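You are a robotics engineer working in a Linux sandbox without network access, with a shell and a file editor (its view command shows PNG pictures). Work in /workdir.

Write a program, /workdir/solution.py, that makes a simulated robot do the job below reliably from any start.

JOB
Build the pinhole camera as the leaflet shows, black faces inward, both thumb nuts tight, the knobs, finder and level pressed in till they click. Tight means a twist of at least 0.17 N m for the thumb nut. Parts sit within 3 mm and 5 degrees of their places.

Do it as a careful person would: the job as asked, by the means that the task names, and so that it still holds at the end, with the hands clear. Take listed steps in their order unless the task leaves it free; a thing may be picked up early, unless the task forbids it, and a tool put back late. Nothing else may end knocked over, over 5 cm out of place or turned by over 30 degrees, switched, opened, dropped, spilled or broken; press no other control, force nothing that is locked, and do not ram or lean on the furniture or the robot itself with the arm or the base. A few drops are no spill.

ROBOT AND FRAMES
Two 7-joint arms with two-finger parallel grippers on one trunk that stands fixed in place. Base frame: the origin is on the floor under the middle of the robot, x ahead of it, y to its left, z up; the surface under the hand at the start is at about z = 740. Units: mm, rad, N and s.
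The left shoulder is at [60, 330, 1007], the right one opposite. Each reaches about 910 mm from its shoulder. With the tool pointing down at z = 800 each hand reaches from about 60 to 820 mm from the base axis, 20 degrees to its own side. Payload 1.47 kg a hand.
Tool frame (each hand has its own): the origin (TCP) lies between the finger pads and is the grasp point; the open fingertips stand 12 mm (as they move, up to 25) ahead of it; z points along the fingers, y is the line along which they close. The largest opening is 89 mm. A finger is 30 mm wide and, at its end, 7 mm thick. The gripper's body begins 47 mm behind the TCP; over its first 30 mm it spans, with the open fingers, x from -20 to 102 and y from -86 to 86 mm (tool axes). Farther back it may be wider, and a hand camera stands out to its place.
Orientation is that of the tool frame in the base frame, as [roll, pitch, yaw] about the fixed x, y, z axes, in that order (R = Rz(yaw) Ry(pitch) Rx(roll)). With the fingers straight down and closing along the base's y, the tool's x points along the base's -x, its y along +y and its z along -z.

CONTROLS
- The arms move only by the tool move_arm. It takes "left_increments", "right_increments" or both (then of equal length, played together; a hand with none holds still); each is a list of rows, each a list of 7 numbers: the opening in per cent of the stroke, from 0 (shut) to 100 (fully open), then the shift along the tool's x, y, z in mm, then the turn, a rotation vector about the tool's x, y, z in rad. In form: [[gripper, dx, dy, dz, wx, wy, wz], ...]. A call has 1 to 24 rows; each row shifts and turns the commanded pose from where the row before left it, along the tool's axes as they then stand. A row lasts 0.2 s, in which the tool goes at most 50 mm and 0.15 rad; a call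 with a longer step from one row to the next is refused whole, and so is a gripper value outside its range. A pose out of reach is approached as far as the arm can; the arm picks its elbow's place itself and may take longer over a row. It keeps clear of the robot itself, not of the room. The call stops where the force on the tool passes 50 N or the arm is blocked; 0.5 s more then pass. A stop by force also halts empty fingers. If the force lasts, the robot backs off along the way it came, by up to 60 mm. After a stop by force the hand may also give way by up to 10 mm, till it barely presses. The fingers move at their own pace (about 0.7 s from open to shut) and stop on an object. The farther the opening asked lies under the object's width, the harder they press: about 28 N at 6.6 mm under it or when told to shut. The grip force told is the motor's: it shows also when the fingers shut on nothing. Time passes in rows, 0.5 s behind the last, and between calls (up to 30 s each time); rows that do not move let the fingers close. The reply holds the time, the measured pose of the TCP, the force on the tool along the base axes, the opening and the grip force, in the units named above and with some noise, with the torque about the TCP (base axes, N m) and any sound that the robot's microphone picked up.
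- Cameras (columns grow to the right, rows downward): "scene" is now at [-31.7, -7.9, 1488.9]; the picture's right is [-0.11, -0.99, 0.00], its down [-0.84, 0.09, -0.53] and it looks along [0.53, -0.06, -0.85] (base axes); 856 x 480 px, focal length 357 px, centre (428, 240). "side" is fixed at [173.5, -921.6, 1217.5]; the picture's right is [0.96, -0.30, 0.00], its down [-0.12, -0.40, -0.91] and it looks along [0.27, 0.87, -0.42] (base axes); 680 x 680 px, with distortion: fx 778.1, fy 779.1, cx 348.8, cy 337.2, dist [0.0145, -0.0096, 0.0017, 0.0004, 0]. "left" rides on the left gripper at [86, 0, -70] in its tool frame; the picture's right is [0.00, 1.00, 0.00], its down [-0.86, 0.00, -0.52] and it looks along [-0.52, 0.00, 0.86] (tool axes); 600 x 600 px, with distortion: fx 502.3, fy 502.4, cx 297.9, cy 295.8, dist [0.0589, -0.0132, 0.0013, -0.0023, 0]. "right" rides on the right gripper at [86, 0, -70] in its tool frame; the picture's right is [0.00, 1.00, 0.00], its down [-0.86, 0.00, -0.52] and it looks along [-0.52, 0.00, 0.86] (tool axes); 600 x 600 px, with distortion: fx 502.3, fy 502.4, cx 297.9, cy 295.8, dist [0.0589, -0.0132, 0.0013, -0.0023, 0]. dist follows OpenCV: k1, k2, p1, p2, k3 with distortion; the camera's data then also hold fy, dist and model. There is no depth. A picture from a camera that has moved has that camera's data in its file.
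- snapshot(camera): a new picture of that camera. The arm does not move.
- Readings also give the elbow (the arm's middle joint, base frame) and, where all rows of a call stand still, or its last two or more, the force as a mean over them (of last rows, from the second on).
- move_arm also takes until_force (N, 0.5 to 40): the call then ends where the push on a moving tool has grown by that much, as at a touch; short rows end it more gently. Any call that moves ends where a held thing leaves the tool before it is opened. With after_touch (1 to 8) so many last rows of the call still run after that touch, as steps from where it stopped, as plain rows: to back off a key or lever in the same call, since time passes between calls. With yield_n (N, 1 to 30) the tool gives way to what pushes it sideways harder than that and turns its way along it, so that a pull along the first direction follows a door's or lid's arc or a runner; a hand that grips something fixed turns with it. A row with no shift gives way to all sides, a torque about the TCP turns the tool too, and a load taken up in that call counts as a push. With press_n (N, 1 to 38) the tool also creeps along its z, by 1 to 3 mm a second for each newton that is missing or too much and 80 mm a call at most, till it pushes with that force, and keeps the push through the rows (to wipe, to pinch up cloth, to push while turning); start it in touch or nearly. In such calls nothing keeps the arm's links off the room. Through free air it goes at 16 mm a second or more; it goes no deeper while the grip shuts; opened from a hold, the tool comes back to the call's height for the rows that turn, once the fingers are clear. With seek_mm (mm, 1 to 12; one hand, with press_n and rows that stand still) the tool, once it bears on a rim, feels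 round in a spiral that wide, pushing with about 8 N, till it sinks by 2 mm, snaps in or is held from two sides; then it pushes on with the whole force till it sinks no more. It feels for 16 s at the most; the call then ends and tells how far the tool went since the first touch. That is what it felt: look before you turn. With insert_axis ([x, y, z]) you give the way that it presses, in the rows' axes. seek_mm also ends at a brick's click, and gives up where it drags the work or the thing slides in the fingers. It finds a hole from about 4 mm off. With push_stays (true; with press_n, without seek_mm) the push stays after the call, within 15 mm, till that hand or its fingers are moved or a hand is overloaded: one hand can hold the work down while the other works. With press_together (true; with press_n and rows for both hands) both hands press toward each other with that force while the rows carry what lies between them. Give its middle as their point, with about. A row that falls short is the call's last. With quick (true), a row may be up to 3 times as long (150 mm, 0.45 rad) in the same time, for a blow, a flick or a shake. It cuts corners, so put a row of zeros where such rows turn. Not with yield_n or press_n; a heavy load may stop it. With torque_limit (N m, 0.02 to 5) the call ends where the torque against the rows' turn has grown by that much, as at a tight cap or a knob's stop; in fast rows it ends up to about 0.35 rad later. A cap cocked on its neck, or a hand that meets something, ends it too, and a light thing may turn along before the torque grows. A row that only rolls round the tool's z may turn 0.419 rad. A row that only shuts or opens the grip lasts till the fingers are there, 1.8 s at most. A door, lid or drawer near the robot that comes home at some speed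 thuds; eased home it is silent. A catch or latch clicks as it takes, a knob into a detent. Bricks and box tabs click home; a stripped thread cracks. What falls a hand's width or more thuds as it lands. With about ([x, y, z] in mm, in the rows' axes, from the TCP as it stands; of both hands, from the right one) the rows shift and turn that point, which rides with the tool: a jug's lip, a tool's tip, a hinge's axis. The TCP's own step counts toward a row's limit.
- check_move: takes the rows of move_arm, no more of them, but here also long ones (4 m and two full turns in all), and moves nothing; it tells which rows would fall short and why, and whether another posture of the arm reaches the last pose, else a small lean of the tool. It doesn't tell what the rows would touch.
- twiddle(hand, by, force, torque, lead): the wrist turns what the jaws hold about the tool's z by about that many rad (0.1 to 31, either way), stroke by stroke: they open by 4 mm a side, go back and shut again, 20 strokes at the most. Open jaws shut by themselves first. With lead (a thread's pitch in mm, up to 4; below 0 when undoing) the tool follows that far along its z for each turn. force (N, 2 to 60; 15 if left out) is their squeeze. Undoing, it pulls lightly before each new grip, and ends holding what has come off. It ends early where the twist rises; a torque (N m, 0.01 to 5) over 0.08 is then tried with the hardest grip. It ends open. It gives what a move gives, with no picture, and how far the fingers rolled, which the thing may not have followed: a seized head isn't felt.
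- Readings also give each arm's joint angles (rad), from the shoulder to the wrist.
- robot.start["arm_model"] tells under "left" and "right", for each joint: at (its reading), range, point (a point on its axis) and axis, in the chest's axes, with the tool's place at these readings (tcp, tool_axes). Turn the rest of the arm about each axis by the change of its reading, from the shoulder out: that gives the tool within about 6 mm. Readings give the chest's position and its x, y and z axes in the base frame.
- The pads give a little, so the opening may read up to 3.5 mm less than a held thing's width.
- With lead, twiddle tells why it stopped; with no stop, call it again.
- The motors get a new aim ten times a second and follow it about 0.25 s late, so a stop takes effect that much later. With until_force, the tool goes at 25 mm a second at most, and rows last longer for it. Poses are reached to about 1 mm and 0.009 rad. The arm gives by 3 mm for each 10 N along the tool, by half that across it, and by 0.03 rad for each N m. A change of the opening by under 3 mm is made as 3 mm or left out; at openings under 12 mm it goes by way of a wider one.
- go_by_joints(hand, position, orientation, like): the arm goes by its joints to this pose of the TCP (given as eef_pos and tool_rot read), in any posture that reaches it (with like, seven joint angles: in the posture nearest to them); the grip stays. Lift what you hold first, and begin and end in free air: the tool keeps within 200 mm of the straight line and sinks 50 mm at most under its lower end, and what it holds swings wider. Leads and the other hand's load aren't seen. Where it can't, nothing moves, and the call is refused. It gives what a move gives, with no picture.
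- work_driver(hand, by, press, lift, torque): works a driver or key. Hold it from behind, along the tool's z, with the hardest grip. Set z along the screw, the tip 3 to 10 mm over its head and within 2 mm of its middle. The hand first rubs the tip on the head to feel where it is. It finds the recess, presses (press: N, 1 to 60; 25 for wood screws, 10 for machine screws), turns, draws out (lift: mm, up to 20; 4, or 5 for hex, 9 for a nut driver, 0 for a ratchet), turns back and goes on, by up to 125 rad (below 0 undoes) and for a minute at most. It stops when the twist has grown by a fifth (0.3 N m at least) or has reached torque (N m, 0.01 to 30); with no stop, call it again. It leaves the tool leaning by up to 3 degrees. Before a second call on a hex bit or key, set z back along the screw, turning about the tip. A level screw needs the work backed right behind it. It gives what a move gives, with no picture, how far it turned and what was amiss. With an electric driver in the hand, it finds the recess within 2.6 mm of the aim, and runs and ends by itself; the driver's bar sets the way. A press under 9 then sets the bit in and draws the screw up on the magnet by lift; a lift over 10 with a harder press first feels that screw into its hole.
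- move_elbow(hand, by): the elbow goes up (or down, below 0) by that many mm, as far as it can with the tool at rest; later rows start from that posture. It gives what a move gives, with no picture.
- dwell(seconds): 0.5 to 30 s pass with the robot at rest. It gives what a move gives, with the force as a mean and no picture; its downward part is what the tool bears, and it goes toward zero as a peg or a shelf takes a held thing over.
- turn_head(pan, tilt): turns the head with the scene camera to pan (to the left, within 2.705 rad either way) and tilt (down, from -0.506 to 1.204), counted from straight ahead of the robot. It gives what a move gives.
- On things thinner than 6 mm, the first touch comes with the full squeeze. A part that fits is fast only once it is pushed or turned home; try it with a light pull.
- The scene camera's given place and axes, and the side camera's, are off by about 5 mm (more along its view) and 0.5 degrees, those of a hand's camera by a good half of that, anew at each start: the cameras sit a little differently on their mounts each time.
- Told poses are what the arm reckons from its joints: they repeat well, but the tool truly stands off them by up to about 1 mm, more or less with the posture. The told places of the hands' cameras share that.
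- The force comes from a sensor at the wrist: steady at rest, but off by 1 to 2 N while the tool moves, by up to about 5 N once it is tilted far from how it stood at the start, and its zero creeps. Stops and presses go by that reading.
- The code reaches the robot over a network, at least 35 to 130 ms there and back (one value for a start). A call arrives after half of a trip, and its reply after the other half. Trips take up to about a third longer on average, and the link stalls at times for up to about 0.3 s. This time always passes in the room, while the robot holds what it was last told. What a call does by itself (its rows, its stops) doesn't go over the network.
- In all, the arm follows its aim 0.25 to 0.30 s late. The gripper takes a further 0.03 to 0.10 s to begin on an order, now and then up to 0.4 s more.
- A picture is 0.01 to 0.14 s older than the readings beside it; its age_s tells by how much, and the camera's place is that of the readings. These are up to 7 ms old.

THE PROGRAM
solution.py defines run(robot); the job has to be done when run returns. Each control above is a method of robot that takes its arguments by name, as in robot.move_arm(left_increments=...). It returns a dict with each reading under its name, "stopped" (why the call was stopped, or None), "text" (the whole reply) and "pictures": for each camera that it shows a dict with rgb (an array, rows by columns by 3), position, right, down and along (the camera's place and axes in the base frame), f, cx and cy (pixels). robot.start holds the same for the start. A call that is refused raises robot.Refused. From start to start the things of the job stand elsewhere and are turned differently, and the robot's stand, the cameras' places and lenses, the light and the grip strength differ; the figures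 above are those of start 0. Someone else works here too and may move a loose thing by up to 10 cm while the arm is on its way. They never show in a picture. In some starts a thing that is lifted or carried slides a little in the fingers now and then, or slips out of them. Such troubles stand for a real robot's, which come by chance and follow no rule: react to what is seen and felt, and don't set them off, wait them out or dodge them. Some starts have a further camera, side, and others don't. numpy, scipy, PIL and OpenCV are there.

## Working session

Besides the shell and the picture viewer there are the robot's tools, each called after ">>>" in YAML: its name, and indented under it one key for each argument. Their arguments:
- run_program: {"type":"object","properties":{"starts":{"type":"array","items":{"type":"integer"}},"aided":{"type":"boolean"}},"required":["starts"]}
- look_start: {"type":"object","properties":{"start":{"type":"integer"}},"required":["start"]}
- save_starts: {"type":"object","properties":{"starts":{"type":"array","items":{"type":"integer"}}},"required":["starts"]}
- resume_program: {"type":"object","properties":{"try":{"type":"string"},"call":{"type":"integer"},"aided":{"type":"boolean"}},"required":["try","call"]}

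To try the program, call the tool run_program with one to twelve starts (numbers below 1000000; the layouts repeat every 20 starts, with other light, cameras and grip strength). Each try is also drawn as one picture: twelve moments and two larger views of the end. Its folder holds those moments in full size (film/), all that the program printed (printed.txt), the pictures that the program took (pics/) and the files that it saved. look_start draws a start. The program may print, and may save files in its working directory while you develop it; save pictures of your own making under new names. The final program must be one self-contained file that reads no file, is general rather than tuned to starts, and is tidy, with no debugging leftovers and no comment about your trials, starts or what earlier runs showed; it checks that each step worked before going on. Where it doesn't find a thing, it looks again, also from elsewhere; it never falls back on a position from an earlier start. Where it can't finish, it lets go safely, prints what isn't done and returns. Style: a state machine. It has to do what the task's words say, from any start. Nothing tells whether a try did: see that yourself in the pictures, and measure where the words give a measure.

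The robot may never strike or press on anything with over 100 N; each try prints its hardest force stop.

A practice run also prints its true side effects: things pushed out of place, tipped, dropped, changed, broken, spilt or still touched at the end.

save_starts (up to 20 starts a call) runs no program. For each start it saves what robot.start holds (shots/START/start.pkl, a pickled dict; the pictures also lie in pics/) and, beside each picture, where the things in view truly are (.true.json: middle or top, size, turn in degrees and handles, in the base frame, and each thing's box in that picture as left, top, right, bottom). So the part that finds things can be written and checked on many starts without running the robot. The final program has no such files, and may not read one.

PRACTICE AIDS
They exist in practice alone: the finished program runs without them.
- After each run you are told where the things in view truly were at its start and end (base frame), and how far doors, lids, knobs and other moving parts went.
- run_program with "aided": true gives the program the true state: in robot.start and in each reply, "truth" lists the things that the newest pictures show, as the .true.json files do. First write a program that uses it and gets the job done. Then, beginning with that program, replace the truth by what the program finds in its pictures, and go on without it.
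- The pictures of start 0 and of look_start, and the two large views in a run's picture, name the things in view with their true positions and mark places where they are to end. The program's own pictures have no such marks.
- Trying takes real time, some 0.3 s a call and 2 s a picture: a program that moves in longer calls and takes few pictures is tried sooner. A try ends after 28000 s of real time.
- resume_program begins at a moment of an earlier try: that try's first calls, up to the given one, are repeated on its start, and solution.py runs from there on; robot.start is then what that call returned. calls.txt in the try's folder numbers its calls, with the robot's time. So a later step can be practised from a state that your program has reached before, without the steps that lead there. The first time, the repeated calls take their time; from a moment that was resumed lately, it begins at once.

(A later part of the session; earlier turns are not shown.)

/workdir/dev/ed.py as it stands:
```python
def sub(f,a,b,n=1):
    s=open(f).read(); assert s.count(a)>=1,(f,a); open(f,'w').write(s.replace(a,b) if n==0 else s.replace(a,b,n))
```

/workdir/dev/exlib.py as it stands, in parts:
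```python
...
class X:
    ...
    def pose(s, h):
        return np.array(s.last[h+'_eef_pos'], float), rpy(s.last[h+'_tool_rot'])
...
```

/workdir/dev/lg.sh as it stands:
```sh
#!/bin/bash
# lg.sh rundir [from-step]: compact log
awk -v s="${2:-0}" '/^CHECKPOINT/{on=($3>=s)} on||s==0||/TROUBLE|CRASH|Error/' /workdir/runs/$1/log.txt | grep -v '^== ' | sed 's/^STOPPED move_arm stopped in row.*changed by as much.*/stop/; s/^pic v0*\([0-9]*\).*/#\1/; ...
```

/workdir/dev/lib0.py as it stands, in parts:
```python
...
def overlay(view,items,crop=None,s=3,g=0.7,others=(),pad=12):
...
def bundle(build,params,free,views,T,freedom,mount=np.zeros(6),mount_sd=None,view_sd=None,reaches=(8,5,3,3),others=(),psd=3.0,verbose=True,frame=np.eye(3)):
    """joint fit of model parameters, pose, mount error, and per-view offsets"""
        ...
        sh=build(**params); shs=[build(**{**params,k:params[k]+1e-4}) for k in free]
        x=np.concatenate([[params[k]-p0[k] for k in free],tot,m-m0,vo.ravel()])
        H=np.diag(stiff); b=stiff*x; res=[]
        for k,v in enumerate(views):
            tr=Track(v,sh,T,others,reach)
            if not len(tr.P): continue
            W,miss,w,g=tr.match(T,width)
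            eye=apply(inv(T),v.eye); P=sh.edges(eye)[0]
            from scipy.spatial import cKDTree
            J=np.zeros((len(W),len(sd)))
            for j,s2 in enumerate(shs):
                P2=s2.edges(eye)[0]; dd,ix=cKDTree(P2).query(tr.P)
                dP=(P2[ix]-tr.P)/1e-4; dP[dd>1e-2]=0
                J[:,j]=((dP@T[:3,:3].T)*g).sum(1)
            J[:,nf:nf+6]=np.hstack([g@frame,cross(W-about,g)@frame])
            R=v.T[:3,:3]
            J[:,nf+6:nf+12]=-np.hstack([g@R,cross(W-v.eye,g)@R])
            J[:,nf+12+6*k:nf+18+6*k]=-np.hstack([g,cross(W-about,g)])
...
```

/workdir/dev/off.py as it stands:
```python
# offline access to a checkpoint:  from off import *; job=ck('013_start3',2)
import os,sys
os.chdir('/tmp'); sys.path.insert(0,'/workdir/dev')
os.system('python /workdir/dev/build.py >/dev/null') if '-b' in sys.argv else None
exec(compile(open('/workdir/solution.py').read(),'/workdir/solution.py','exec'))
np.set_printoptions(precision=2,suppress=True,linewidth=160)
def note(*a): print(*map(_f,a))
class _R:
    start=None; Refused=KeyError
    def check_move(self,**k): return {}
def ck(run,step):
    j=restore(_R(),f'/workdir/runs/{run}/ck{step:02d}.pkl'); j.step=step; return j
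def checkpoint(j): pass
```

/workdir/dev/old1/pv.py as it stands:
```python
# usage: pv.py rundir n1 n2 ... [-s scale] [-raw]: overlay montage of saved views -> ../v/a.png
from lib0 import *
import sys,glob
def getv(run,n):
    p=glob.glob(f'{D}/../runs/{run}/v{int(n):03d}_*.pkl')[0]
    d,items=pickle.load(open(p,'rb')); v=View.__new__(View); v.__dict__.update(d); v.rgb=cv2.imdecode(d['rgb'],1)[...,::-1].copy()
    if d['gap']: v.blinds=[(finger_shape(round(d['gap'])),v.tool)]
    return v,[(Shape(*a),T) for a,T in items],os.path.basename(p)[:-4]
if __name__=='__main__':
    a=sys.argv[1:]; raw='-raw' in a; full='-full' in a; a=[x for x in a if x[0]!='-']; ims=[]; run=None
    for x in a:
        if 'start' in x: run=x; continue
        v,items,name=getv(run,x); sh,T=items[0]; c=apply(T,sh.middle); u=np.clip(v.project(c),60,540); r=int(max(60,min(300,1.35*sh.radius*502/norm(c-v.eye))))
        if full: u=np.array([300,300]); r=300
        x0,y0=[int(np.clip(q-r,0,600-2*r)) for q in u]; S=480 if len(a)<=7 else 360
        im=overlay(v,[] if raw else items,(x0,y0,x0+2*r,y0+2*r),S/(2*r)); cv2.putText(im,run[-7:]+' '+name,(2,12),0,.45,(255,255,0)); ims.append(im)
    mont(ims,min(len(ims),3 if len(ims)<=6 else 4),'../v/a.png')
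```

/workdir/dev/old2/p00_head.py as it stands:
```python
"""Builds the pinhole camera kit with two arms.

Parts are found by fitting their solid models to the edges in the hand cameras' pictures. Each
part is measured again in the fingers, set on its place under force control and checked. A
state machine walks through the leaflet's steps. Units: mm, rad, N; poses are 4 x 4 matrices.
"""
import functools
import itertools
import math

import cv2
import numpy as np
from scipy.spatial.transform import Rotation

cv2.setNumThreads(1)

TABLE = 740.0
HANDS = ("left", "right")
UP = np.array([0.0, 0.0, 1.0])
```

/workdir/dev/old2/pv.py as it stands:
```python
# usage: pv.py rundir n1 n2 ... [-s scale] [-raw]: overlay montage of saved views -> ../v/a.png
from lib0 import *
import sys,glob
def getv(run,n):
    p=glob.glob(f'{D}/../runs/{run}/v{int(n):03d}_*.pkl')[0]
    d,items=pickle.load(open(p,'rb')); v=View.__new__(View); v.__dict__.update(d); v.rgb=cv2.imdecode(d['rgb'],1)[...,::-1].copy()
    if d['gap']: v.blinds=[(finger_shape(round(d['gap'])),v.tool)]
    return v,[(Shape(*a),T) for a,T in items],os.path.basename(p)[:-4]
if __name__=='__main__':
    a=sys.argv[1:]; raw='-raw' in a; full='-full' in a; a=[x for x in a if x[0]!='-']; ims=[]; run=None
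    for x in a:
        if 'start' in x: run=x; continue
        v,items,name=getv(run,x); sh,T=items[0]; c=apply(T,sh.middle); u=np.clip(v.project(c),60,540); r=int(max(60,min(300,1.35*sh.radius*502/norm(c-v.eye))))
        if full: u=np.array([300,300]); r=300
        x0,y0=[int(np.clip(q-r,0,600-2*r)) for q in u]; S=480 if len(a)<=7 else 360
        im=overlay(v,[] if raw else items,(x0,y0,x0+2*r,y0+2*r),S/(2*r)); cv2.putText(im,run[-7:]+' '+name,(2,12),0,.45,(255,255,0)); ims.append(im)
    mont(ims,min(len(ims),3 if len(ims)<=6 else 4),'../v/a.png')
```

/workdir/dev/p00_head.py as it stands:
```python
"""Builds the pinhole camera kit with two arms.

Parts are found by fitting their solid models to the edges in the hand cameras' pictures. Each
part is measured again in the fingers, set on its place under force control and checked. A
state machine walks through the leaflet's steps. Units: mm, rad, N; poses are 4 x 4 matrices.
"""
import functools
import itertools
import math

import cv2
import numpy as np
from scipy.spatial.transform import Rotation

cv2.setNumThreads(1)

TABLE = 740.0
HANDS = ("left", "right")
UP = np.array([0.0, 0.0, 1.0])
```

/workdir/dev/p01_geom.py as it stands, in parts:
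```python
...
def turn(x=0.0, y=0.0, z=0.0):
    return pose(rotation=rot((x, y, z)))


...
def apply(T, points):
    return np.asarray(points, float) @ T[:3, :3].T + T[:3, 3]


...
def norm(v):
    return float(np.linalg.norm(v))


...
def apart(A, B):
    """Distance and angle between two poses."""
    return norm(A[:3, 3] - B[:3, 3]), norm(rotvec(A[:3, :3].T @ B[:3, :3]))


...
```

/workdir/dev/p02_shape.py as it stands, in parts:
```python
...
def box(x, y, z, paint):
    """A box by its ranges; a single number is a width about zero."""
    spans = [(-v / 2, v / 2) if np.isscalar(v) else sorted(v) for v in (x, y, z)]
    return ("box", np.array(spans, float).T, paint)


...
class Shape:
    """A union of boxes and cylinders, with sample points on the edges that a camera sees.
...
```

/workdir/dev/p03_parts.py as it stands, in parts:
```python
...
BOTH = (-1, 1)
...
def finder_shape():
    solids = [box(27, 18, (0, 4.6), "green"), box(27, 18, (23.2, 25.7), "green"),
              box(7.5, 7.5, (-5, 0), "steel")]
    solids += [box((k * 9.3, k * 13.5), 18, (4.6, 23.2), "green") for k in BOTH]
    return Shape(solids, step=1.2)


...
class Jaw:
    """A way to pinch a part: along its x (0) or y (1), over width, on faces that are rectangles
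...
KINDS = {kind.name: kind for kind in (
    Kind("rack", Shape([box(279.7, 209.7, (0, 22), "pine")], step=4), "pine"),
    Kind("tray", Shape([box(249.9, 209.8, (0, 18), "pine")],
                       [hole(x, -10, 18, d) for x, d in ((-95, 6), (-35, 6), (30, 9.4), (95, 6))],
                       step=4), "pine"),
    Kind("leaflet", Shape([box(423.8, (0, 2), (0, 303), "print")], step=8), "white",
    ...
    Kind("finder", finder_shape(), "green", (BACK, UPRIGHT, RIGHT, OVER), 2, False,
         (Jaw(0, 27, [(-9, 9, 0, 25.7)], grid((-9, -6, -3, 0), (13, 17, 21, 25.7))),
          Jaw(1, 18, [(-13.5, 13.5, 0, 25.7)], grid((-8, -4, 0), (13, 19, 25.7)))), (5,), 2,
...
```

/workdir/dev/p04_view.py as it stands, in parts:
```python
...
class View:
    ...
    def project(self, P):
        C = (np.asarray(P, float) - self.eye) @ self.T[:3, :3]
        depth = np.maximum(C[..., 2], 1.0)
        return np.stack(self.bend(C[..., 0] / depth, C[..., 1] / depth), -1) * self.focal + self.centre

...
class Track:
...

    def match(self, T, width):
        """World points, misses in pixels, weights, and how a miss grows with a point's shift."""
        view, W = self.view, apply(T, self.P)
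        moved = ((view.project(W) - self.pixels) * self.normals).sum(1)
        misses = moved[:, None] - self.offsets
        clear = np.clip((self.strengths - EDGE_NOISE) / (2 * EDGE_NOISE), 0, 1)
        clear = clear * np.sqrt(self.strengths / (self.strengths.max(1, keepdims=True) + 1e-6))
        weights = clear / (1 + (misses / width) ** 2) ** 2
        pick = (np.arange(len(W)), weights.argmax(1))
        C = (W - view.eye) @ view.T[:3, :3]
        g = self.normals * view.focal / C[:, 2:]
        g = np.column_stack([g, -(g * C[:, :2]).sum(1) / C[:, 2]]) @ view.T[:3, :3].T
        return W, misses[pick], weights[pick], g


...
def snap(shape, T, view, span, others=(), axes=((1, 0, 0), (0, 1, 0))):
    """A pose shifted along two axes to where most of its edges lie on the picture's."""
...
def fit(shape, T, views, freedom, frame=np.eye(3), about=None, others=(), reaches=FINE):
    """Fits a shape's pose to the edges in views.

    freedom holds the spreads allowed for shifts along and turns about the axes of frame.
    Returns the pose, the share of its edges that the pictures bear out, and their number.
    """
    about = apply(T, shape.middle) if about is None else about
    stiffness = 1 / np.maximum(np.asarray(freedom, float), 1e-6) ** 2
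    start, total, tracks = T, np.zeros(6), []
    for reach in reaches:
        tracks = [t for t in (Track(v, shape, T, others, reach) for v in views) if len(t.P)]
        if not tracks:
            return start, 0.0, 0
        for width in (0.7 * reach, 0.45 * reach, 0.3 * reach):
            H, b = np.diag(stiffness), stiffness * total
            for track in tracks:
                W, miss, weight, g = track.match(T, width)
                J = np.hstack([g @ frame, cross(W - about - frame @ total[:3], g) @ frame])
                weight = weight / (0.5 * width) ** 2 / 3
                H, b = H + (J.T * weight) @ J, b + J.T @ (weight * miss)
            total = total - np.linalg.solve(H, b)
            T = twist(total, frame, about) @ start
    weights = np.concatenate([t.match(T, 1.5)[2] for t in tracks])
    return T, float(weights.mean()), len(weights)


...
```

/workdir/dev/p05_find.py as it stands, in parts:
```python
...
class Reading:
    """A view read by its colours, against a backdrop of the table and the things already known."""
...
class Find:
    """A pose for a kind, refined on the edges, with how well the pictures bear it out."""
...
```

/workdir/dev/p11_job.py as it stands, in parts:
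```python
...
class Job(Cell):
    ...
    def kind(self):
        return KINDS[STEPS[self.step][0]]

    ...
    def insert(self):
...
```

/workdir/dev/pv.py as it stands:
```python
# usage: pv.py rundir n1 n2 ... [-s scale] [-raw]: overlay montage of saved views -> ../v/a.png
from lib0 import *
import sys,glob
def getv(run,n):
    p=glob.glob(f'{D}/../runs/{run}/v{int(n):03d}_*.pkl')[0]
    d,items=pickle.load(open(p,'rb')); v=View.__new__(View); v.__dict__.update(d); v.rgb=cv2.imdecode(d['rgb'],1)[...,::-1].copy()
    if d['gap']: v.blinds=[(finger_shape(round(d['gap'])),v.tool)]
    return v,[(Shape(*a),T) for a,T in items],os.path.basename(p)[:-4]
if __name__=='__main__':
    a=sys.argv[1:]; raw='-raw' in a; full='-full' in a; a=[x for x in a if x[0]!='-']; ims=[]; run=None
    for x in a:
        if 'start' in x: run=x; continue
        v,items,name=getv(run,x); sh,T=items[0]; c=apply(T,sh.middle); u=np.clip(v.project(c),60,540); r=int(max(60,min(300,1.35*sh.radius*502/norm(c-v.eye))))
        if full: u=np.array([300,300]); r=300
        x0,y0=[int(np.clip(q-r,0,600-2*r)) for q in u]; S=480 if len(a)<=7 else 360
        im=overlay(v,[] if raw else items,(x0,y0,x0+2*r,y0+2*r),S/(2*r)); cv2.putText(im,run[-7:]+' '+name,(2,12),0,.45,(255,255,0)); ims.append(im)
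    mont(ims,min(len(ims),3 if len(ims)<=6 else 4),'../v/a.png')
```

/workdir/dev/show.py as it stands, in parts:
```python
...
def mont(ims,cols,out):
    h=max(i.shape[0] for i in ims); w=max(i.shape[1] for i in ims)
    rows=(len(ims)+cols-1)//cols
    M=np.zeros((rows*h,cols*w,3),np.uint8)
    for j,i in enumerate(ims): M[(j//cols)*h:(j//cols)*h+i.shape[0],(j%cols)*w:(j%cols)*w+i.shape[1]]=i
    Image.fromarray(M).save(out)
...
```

```bash
cd /workdir/dev; export OMP_NUM_THREADS=1; grep -rhi -o '{"name": "[^"]*finder[^}]*}' /workdir/shots/5 | head -2; cat > /tmp/k7.py <<'E'
import sys; sys.path.insert(0,'/workdir/dev')
from pv import *
def run(build,params,free,ids,freedom):
    vs=[getv(r,n) for r,n in ids]; T=vs[0][1][0][1]; vs=[v[0] for v in vs]
    for v in vs: v.told=v.T.copy()
    return vs,bundle(build,params,free,vs,T,freedom,view_sd=np.array([.4,.4,.3,0,0,0]),psd=1.0,reaches=(6,4,3,3))
def fin(W,Dp,a,b,H,w,p,pl):
    s=[box(W,Dp,(0,a),'green'),box(W,Dp,(b,H),'green'),box(p,p,(-pl,0),'steel')]+[box((k*w/2,k*W/2),Dp,(a,b),'green') for k in (-1,1)]
    return Shape(s,step=1.2)
ims=[]
for ids in ((24,25,26),(28,29,30),(54,55)):
    vs,out=run(fin,dict(W=27.7,Dp=18,a=4.6,b=23.2,H=25.7,w=18.6,p=7.5,pl=5),['W','a','b','H','w','p','pl'],[('022_start5',n) for n in ids],(2,2,.01,0,0,.05))
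    sh=fin(**out[0]); T=out[1]
    for v in vs[:2]:
        u=v.project(apply(T,sh.middle)).astype(int); r=56
        ims.append(overlay(v,[(sh,T)],(u[0]-r,u[1]-r,u[0]+r,u[1]+r),4))
mont(ims,3,'/workdir/v/a.png')
E
python /tmp/k7.py
```

```text
W=27.41, a=4.66, b=23.16, H=25.86, w=18.75, p=7.90, pl=4.75
pose [216.08  22.4  748.99] [-67.95  71.07 -71.17] mount [-0. -0. -0.] [ 0. -0.  0.] rms,q [0.4  0.65]
W=27.62, a=4.35, b=22.84, H=25.28, w=19.03, p=7.28, pl=4.83
pose [534.14  69.54 749.01] [ -29.54  110.47 -110.42] mount [ 0. -0.  0.] [-0.  0.  0.] rms,q [0.44 0.61]
W=27.44, a=4.37, b=22.87, H=25.45, w=18.74, p=7.37, pl=5.82
pose [434.63 107.85 840.98] [-63.27  77.65 -77.9 ] mount [ 0.  0. -0.] [-0.  0. -0.] rms,q [0.31 0.75]
```

View /workdir/v/a.png

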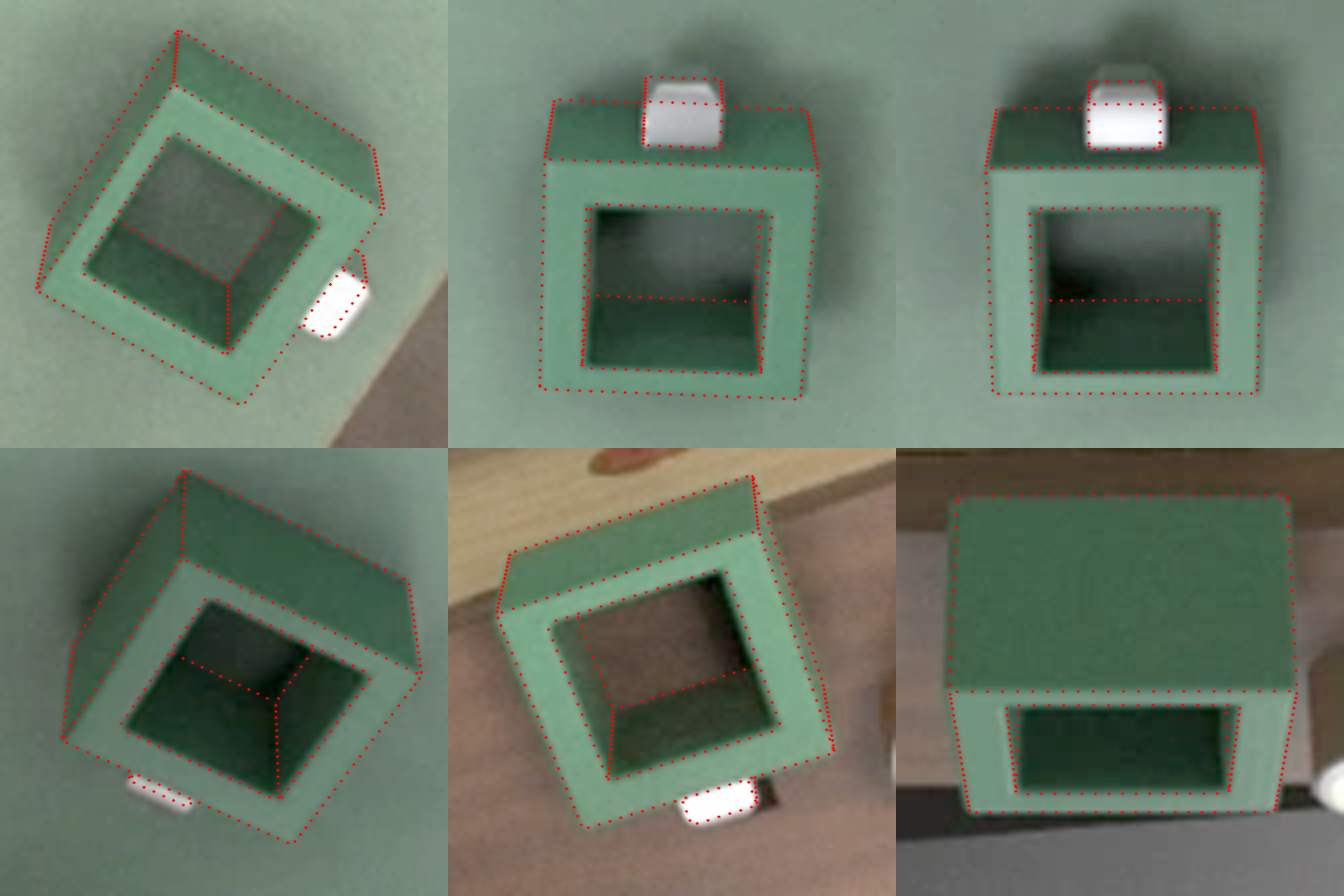

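```bash
cd /workdir/dev; export OMP_NUM_THREADS=1; mkdir -p old3; cp p*.py old3/; python - <<'E'
from ed import sub
sub('p03_parts.py','''    solids = [box(27, 18, (0, 4.6), "green"), box(27, 18, (23.2, 25.7), "green"),
              box(7.5, 7.5, (-5, 0), "steel")]
    solids += [box((k * 9.3, k * 13.5), 18, (4.6, 23.2), "green") for k in BOTH]''','''    solids = [box(27.6, 18, (0, 4.5), "green"), box(27.6, 18, (23, 25.6), "green"),
              box(7.6, 7.6, (-5.3, 0), "steel")]
    solids += [box((k * 9.4, k * 13.8), 18, (4.5, 23), "green") for k in BOTH]''')
sub('p03_parts.py','Jaw(0, 27, [(-9','Jaw(0, 28, [(-9')
sub('p04_view.py','''    Returns the pose, the share of its edges that the pictures bear out, and their number.''','''    Returns the pose, the share of its edges that the pictures bear out, and the evidence for it:
    the length of the edges seen less that of those missed, with edges that overlap counted once.''')
sub('p04_view.py','''    weights = np.concatenate([t.match(T, 1.5)[2] for t in tracks])
    return T, float(weights.mean()), len(weights)''','''    weights = np.concatenate([t.match(T, 1.5)[2] for t in tracks])
    return T, float(weights.mean()), float((weights - 0.3) @ np.concatenate([t.lengths() for t in tracks]))''')
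sub('p04_view.py','''    def match(self, T, width):''','''    def lengths(self):
        """How much of the picture's edges each sample stands for."""
        crowd = cKDTree(self.pixels).query(self.pixels, 12, distance_upper_bound=10)[0]
        return 1 / np.exp(-crowd ** 2 / 25).sum(1)

    def match(self, T, width):''')
sub('p00_head.py','from scipy.spatial.transform','from scipy.spatial import cKDTree\nfrom scipy.spatial.transform')
E
cat > /tmp/k8.py <<'E'
import sys; sys.path.insert(0,'/workdir/dev')
from pv import *
for p in sorted(glob.glob('/workdir/runs/0[12]*/v*_slid*.pkl')):
    run=p.split('/')[-2]; n=int(os.path.basename(p)[1:4]); v,items,name=getv(run,n)
    sh=items[0][0]; kind=min(KINDS.values(),key=lambda k:norm(k.shape.hi-sh.hi)+norm(k.shape.lo-sh.lo))
    o=[fit(kind.shape,T,[v],(0.6,0.25,0.1,0.002,0.003,0.002),v.tool[:3,:3],apply(v.tool,(0,0,12))) for _,T in items[:2]]
    print(run,name,kind.name,'apart %.1f %.1f'%(apart(items[0][1],items[1][1])[0],57.3*apart(items[0][1],items[1][1])[1]),'slid %.2f %.1f held %.2f %.1f'%(o[0][1],o[0][2],o[1][1],o[1][2]))
E
python /tmp/k8.py
```

```text
020_start5 v022_slid knob apart 6.3 9.7 slid 0.28 -1.6 held 0.32 0.7
020_start5 v023_slid2 knob apart 6.3 9.7 slid 0.28 -1.4 held 0.39 2.3
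020_start5 v031_slid knob apart 4.8 2.0 slid 0.62 9.3 held 0.40 3.3
020_start5 v032_slid2 knob apart 4.8 1.9 slid 0.63 9.6 held 0.41 3.5
020_start5 v036_slid knob apart 3.1 6.5 slid 0.45 6.2 held 0.62 11.3
020_start5 v037_slid2 knob apart 3.2 6.5 slid 0.60 10.9 held 0.32 0.6
021_start5 v004_slid knob apart 2.0 4.7 slid 0.48 7.6 held 0.66 12.8
021_start5 v005_slid2 knob apart 1.9 4.7 slid 0.52 8.8 held 0.61 11.1
021_start5 v011_slid knob apart 3.1 9.8 slid 0.44 6.3 held 0.37 3.6
021_start5 v012_slid2 knob apart 3.0 9.9 slid 0.62 11.7 held 0.56 9.8
022_start5 v004_slid knob apart 2.8 11.1 slid 0.79 12.5 held 0.25 -1.0
022_start5 v005_slid2 knob apart 2.8 11.1 slid 0.84 14.0 held 0.26 -0.6
022_start5 v008_slid knob apart 1.8 5.2 slid 0.82 12.8 held 0.77 11.7
022_start5 v009_slid2 knob apart 1.7 5.2 slid 0.79 11.9 held 0.74 11.0
022_start5 v031_slid finder apart 10.0 14.4 slid 0.94 15.0 held 0.58 16.2
022_start5 v032_slid2 finder apart 10.0 14.3 slid 0.94 15.0 held 0.52 14.4
022_start5 v056_slid finder apart 10.2 14.3 slid 0.93 14.9 held 0.63 17.2
022_start5 v057_slid2 finder apart 10.2 14.4 slid 0.93 14.8 held 0.58 15.7
```

```bash
cd /workdir/dev; export OMP_NUM_THREADS=1; ./lg.sh 022_start5 0 170 | head -c 4200; python pv.py 022_start5 1 2 3 11 12 13
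```

```text
leaning 0.50 0.55 (3.76 0.04)|told apart (28.37 14.80)|inspect knob moved [-2.0 -0.2 2.6] 12.78 zz 0.00 merit 1.37 0.86 0.50 -0.86|#1|leaning 0.44 0.46 (1.30 0.08)|inspect knob moved [13.9 4.9 -0.3] 170.00 zz 0.50 merit 1.24 0.80 0.44 -0.80|#2|plan knob  left 4.59 tip [5.0 0.0 6.5] tilts 30.11 30.00 gap 40.40 early 2.00|approach knob moved [-4.7 -1.4 0.0] 1.86 zz 0.50 merit 1.45 0.98 0.47 -0.89|#3|gap 23.80 24.40 [-1.1 0.3 -0.1]|load [-0.1 -0.0 0.0] -0.00 0.25|loose [3.8 -0.2 4.4] -11.15 0.80|#4|load [-0.0 -0.1 0.0] 0.00 0.25|load [-0.0 0.0 -0.0] -0.00 0.84|#5|SLID|base [1.2 0.5 -0.0] 0.57 0.53|base moved? [1.2 0.6 -0.0] 0.52|host [-0.2 -0.1 -0.0] 0.03 0.82|#6|load [0.1 -0.0 0.0] 0.00 0.74|base [0.5 0.2 0.0] -0.01 0.45|base moved? [0.5 0.3 0.0] 0.45|host [0.0 -0.4 -0.0] 0.00 0.77|#7|aligned [0.5 0.5] [-0.2 0.1 0.2]|stop|lowered 19.14 [0.4 0.6] [0.0 -0.1 2.3]|load [0.5 0.1 0.1] 0.03 0.76|loose [1.8 0.3 1.1] -5.15 0.82|#8|load [-0.1 0.0 0.1] 0.01 0.73|load [-0.0 -0.0 -0.0] -0.00 0.78|#9|SLID|base [0.0 0.1 0.0] 0.01 0.50|base moved? [0.0 0.1 0.0] 0.50|host [-0.0 -0.3 -0.0] -0.12 0.76|#10|retry 1 missed [2.6 1.1] aim [0.0 0.0]|stop|lowered 14.49 [0.8 -0.3] [0.0 0.3 1.7]|retry 2 missed [0.8 -0.3] aim [-0.2 0.0]|lowered 1.89 [-0.5 0.7] [0.1 0.0 0.9]|stop|touch 1.67|SOUND heard snap|pressed 0.17 [-7.5 6.7 28.1]|base [-0.6 -0.5 0.0] -0.29 0.60|verify [0.3 -0.3 0.7] [0.0 0.3 0.0] 0.80 161|#11
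CK step 15 knob call 57|leaning 0.48 0.50 (2.48 0.07)|told apart (13.25 21.90)|inspect knob moved [-19.4 -1.0 0.0] 176.34 zz -0.03 merit 1.26 0.84 0.41 -0.44|#12|leaning 0.58 0.58 (0.06 0.01)|inspect knob moved [-0.9 -0.2 1.2] 5.04 zz -0.00 merit 1.52 0.95 0.58 -0.56|#13|plan knob  left 7.99 tip [3.8 0.0 11.5] tilts 30.04 60.00 gap 40.40 early 4.00|approach knob moved [-0.5 -1.1 0.0] 2.48 zz -0.00 merit 1.52 0.88 0.64 -0.87|#14|gap 24.10 24.40 [-1.6 -0.1 0.0]|load [-0.2 -0.1 0.0] -0.14 0.42|loose [1.0 -0.1 0.3] -3.85 0.77|base [0.3 0.1 0.0] 1.10 0.92|host [-0.1 -0.1 0.0] -0.04 0.92|#15|load [-0.1 0.0 0.0] -0.13 0.40|base [0.1 -0.3 0.0] -0.22 0.74|host [-0.0 -0.1 0.0] -0.21 0.74|#16|aligned [-0.2 -0.1] [-0.2 0.2 -0.1]|lowered 3.96 [-0.3 -0.1] [-0.2 -0.5 1.8]|stop|touch 1.67|SOUND heard snap|pressed 0.27 [-8.3 8.6 28.0]|base [0.4 0.1 0.0] -0.37 0.54|base moved? [0.4 0.1 0.0] 0.54|verify [0.6 -0.6 1.5] [0.1 0.2 0.0] 0.80 146|#17
CK step 16 level call 101|leaning 0.66 0.66 (0.29 0.11)|inspect level moved [0.8 0.2 -0.0] 11.74 zz 1.00 merit 1.20 0.55 0.66 -0.47|#18|leaning 0.57 0.65 (0.63 0.12)|inspect level moved [1.0 0.1 0.1] 9.17 zz 1.00 merit 1.19 0.62 0.57 -0.41|#19|plan level  left 2.92 tip [3.0 0.0 2.0] tilts 0.03 0.00 gap 34 early 1.00|approach level moved [0.4 0.1 -0.0] 1.07 zz 1.00 merit 1.22 0.62 0.60 -0.51|#20|gap 18.70 18 [-0.2 0.0 0.1]|load [-0.3 0.2 -0.1] -0.20 0.64|loose [1.2 0.1 -1.3] -2.44 0.75|base [-0.0 -0.1 -0.0] 0.00 0.47|base moved? [-0.0 -0.1 -0.0] 0.47|host [0.1 -0.3 0.0] -0.22 0.60|#21|load [0.1 0.0 -0.1] -0.14 0.68|base [-0.4 0.1 -0.0] 0.25 0.42|base moved? [0.1 0.0 0.0] 0.42|host [0.1 -0.3 0.0] -0.24 0.49|#22|aligned [0.4 0.0] [0.2 0.2 0.0]|stop|lowered 3.73 [0.5 -0.4] [-0.3 0.1 0.4]|stop|touch 0.87|SOUND heard snap|pressed -0.63 [-9.8 5.4 28.4]|base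 [-0.3 -0.4 0.0] -0.18 0.55|verify [0.1 -0.4 0.6] [0.1 -0.1 0.0] 0.69 210|#23
CK step 17 finder call 136|told apart (0.70 -3.21)|inspect finder moved [-1.0 3.4 -4.4] 90.68 zz 0.00 merit 1.70 0.93 0.77 -1.07|#24|plan finder  right 8.61 tip [0.0 -4.6 19.6] tilts 44.89 45.00 gap 43 early 0.00|TROUBLE approach the right arm was stopped on its way|leaning 0.73 0.76 (0.47 0.02)|inspect finder moved [0.1 0.2 -0.0] 0.32 zz -0.00 merit 1.68 0.94 0.73 -0.92|#25|plan finder STAGE right 1.70 tip [0.0 7.0 13.0] tilts 0.06 0.00 gap 43 early 0.00|approach finder moved [0.5 0.2 0.0] 0.20 zz 0.00 merit 1.47 0.87 0.60 -0.82|#26|gap 28.10 27 [-0.1 0.4 0.4]|load [-0.3 0.1 0.1] -0.19 0.63|loose [-0.6 0.1 0.5] -0.84 0.65|#27|stop|lowered -0.12 [-0.5 -0.1] [-0.9 1.2 1.0]|leaning 0.56 0.60 (1.82 0.06)|told apart (3.13 0.00)|inspect finder moved [-0.7 0.9 0.0] 0.23 zz -0.00 merit 1.40 0.84 0.56 -0.86|#28|leaning 0.63 0.64 (0.15 0.02)|told apart (3.19 -5.29)|inspect finder moved [-0.7 0.9 -0.0] 0.19 zz
```

View /workdir/v/a.png

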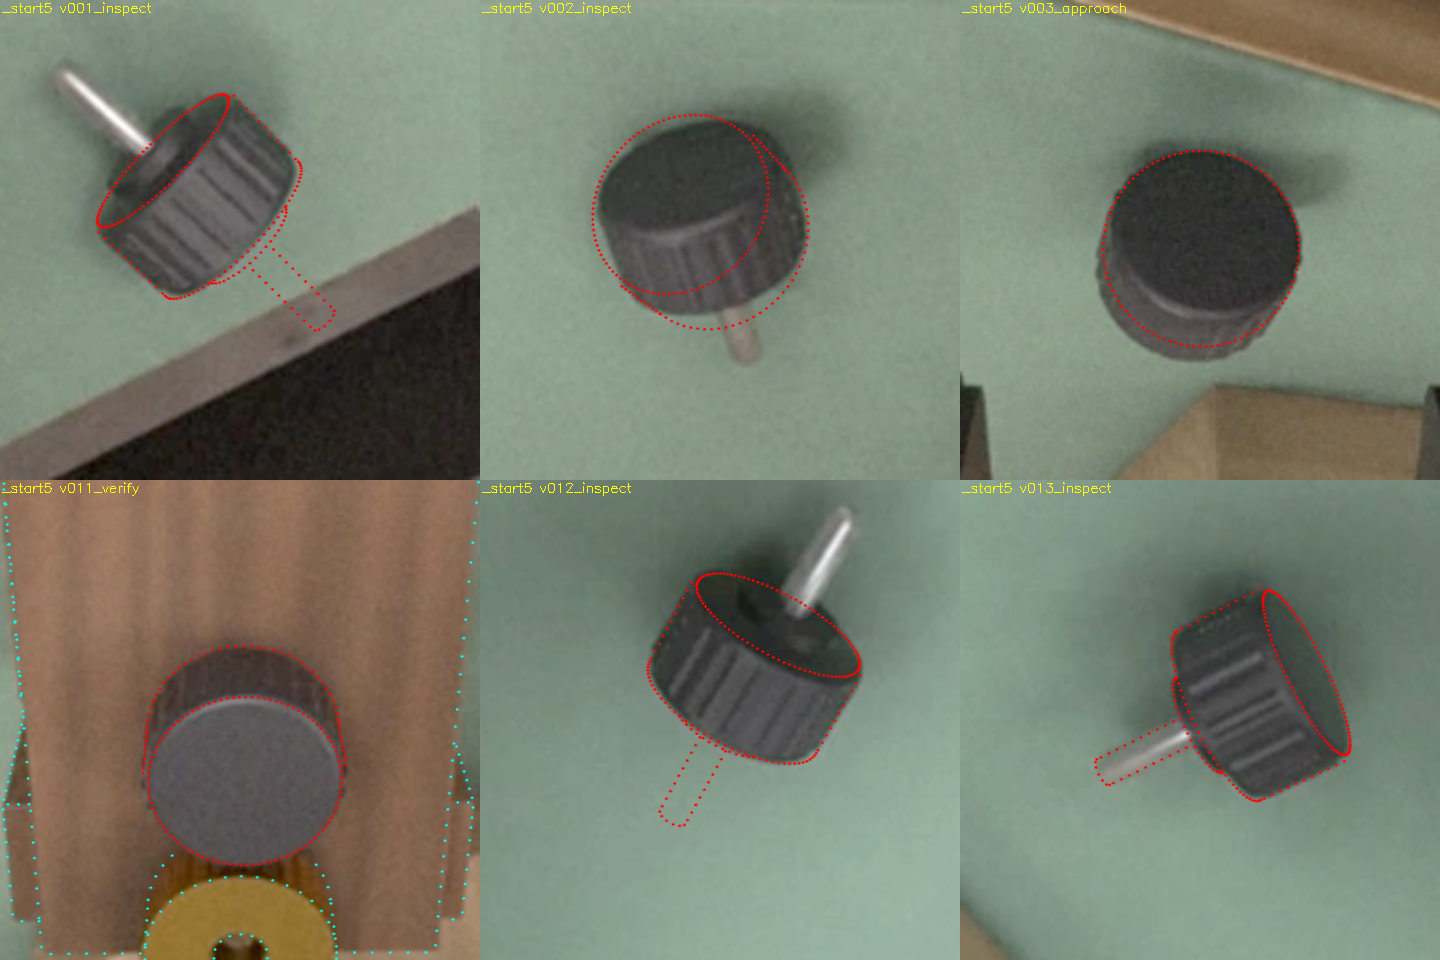

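```bash
cd /workdir/dev; export OMP_NUM_THREADS=1; cat /tmp/k6.py; cat > /tmp/k9.py <<'E'
import sys; sys.path.insert(0,'/workdir/dev')
from pv import *
kind=KINDS['knob']; shape=kind.shape; ims=[]
for n in (1,12):
    v,items,name=getv('022_start5',n); T=items[0][1]; rd=[Reading(v)]
    f0=Find(kind,T,rd); c=apply(T,shape.centroid); print(shape.centroid)
    A=pose(c)@turn(z=math.pi)@pose(-c)@T; S=snap(shape,A,v,6); f1=Find(kind,S,rd)
    print([(f.support,f.purity,f.halo,f.merit) for f in (f0,f1)])
    u=v.project(c).astype(int); r=70
    for X in (A,S,f1.T): ims.append(overlay(v,[(shape,X)],(u[0]-r,u[1]-r,u[0]+r,u[1]+r),3.2))
mont(ims,3,'/workdir/v/a.png')
E
python /tmp/k9.py
```

```text
import sys; sys.path.insert(0,'/workdir/dev')
from off import *
def gv(run,n):
    import glob
    d,items=pickle.load(open(glob.glob(f'/workdir/runs/{run}/v{n:03d}_*')[0],'rb')); d.pop('_tones',0)
    v=View.__new__(View); v.__dict__.update(d); v.rgb=cv2.imdecode(d['rgb'],1)[...,::-1].copy(); v.blinds=[(finger_shape(round(d['gap'])),v.tool)]
    return v,items
j=ck('021_start5',16); b=j.bench; th=b.named('level')[0]
for ns in ([18],[18,19],[21,22]):
    t=time.time(); b.refind(th,[gv('021_start5',n)[0] for n in ns],True); f=b.doubt; print(f.T[2,2],f.merit,f.purity,f.support,time.time()-t)
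arm=j.arms[0]
for n in (4,5,11,12):
    v,it=gv('021_start5',n); H=inv(v.tool)@it[1][1]; arm.load=(KINDS['knob'].shape,H)
    j.fit_load(arm,v,H); j.fit_load(arm,v,H,True)
j=ck('018_start5',14); b=j.bench; th=b.named('knob')[0]
for ns in ([1],[1,2],[9]):
    v,it=gv('021_start5',ns[0]); th=min(b.named('knob'),key=lambda t:norm(t.middle-it[0][1][:3,3]))
    t=time.time(); b.refind(th,[gv('021_start5',n)[0] for n in ns],True); f=b.doubt; print(f.T[2,2],f.merit,f.purity,f.support,time.time()-t)
[-0.   -0.    7.35]
[(0.5287776001957042, np.float64(0.8193705050299079), np.float64(-0.6671833718810085), np.float64(1.3481481052256121)), (0.5391329904601493, np.float64(0.9442685937045467), np.float64(-0.8866735870096588), np.float64(1.483401584164696))]
[-0.   -0.    7.35]
[(0.4148997773595352, np.float64(0.8238327098639514), np.float64(-0.4689113623017888), np.float64(1.2387324872234866)), (0.4722889914741143, np.float64(0.9450021842865186), np.float64(-0.6733208491467484), np.float64(1.4172911757606328))]
```

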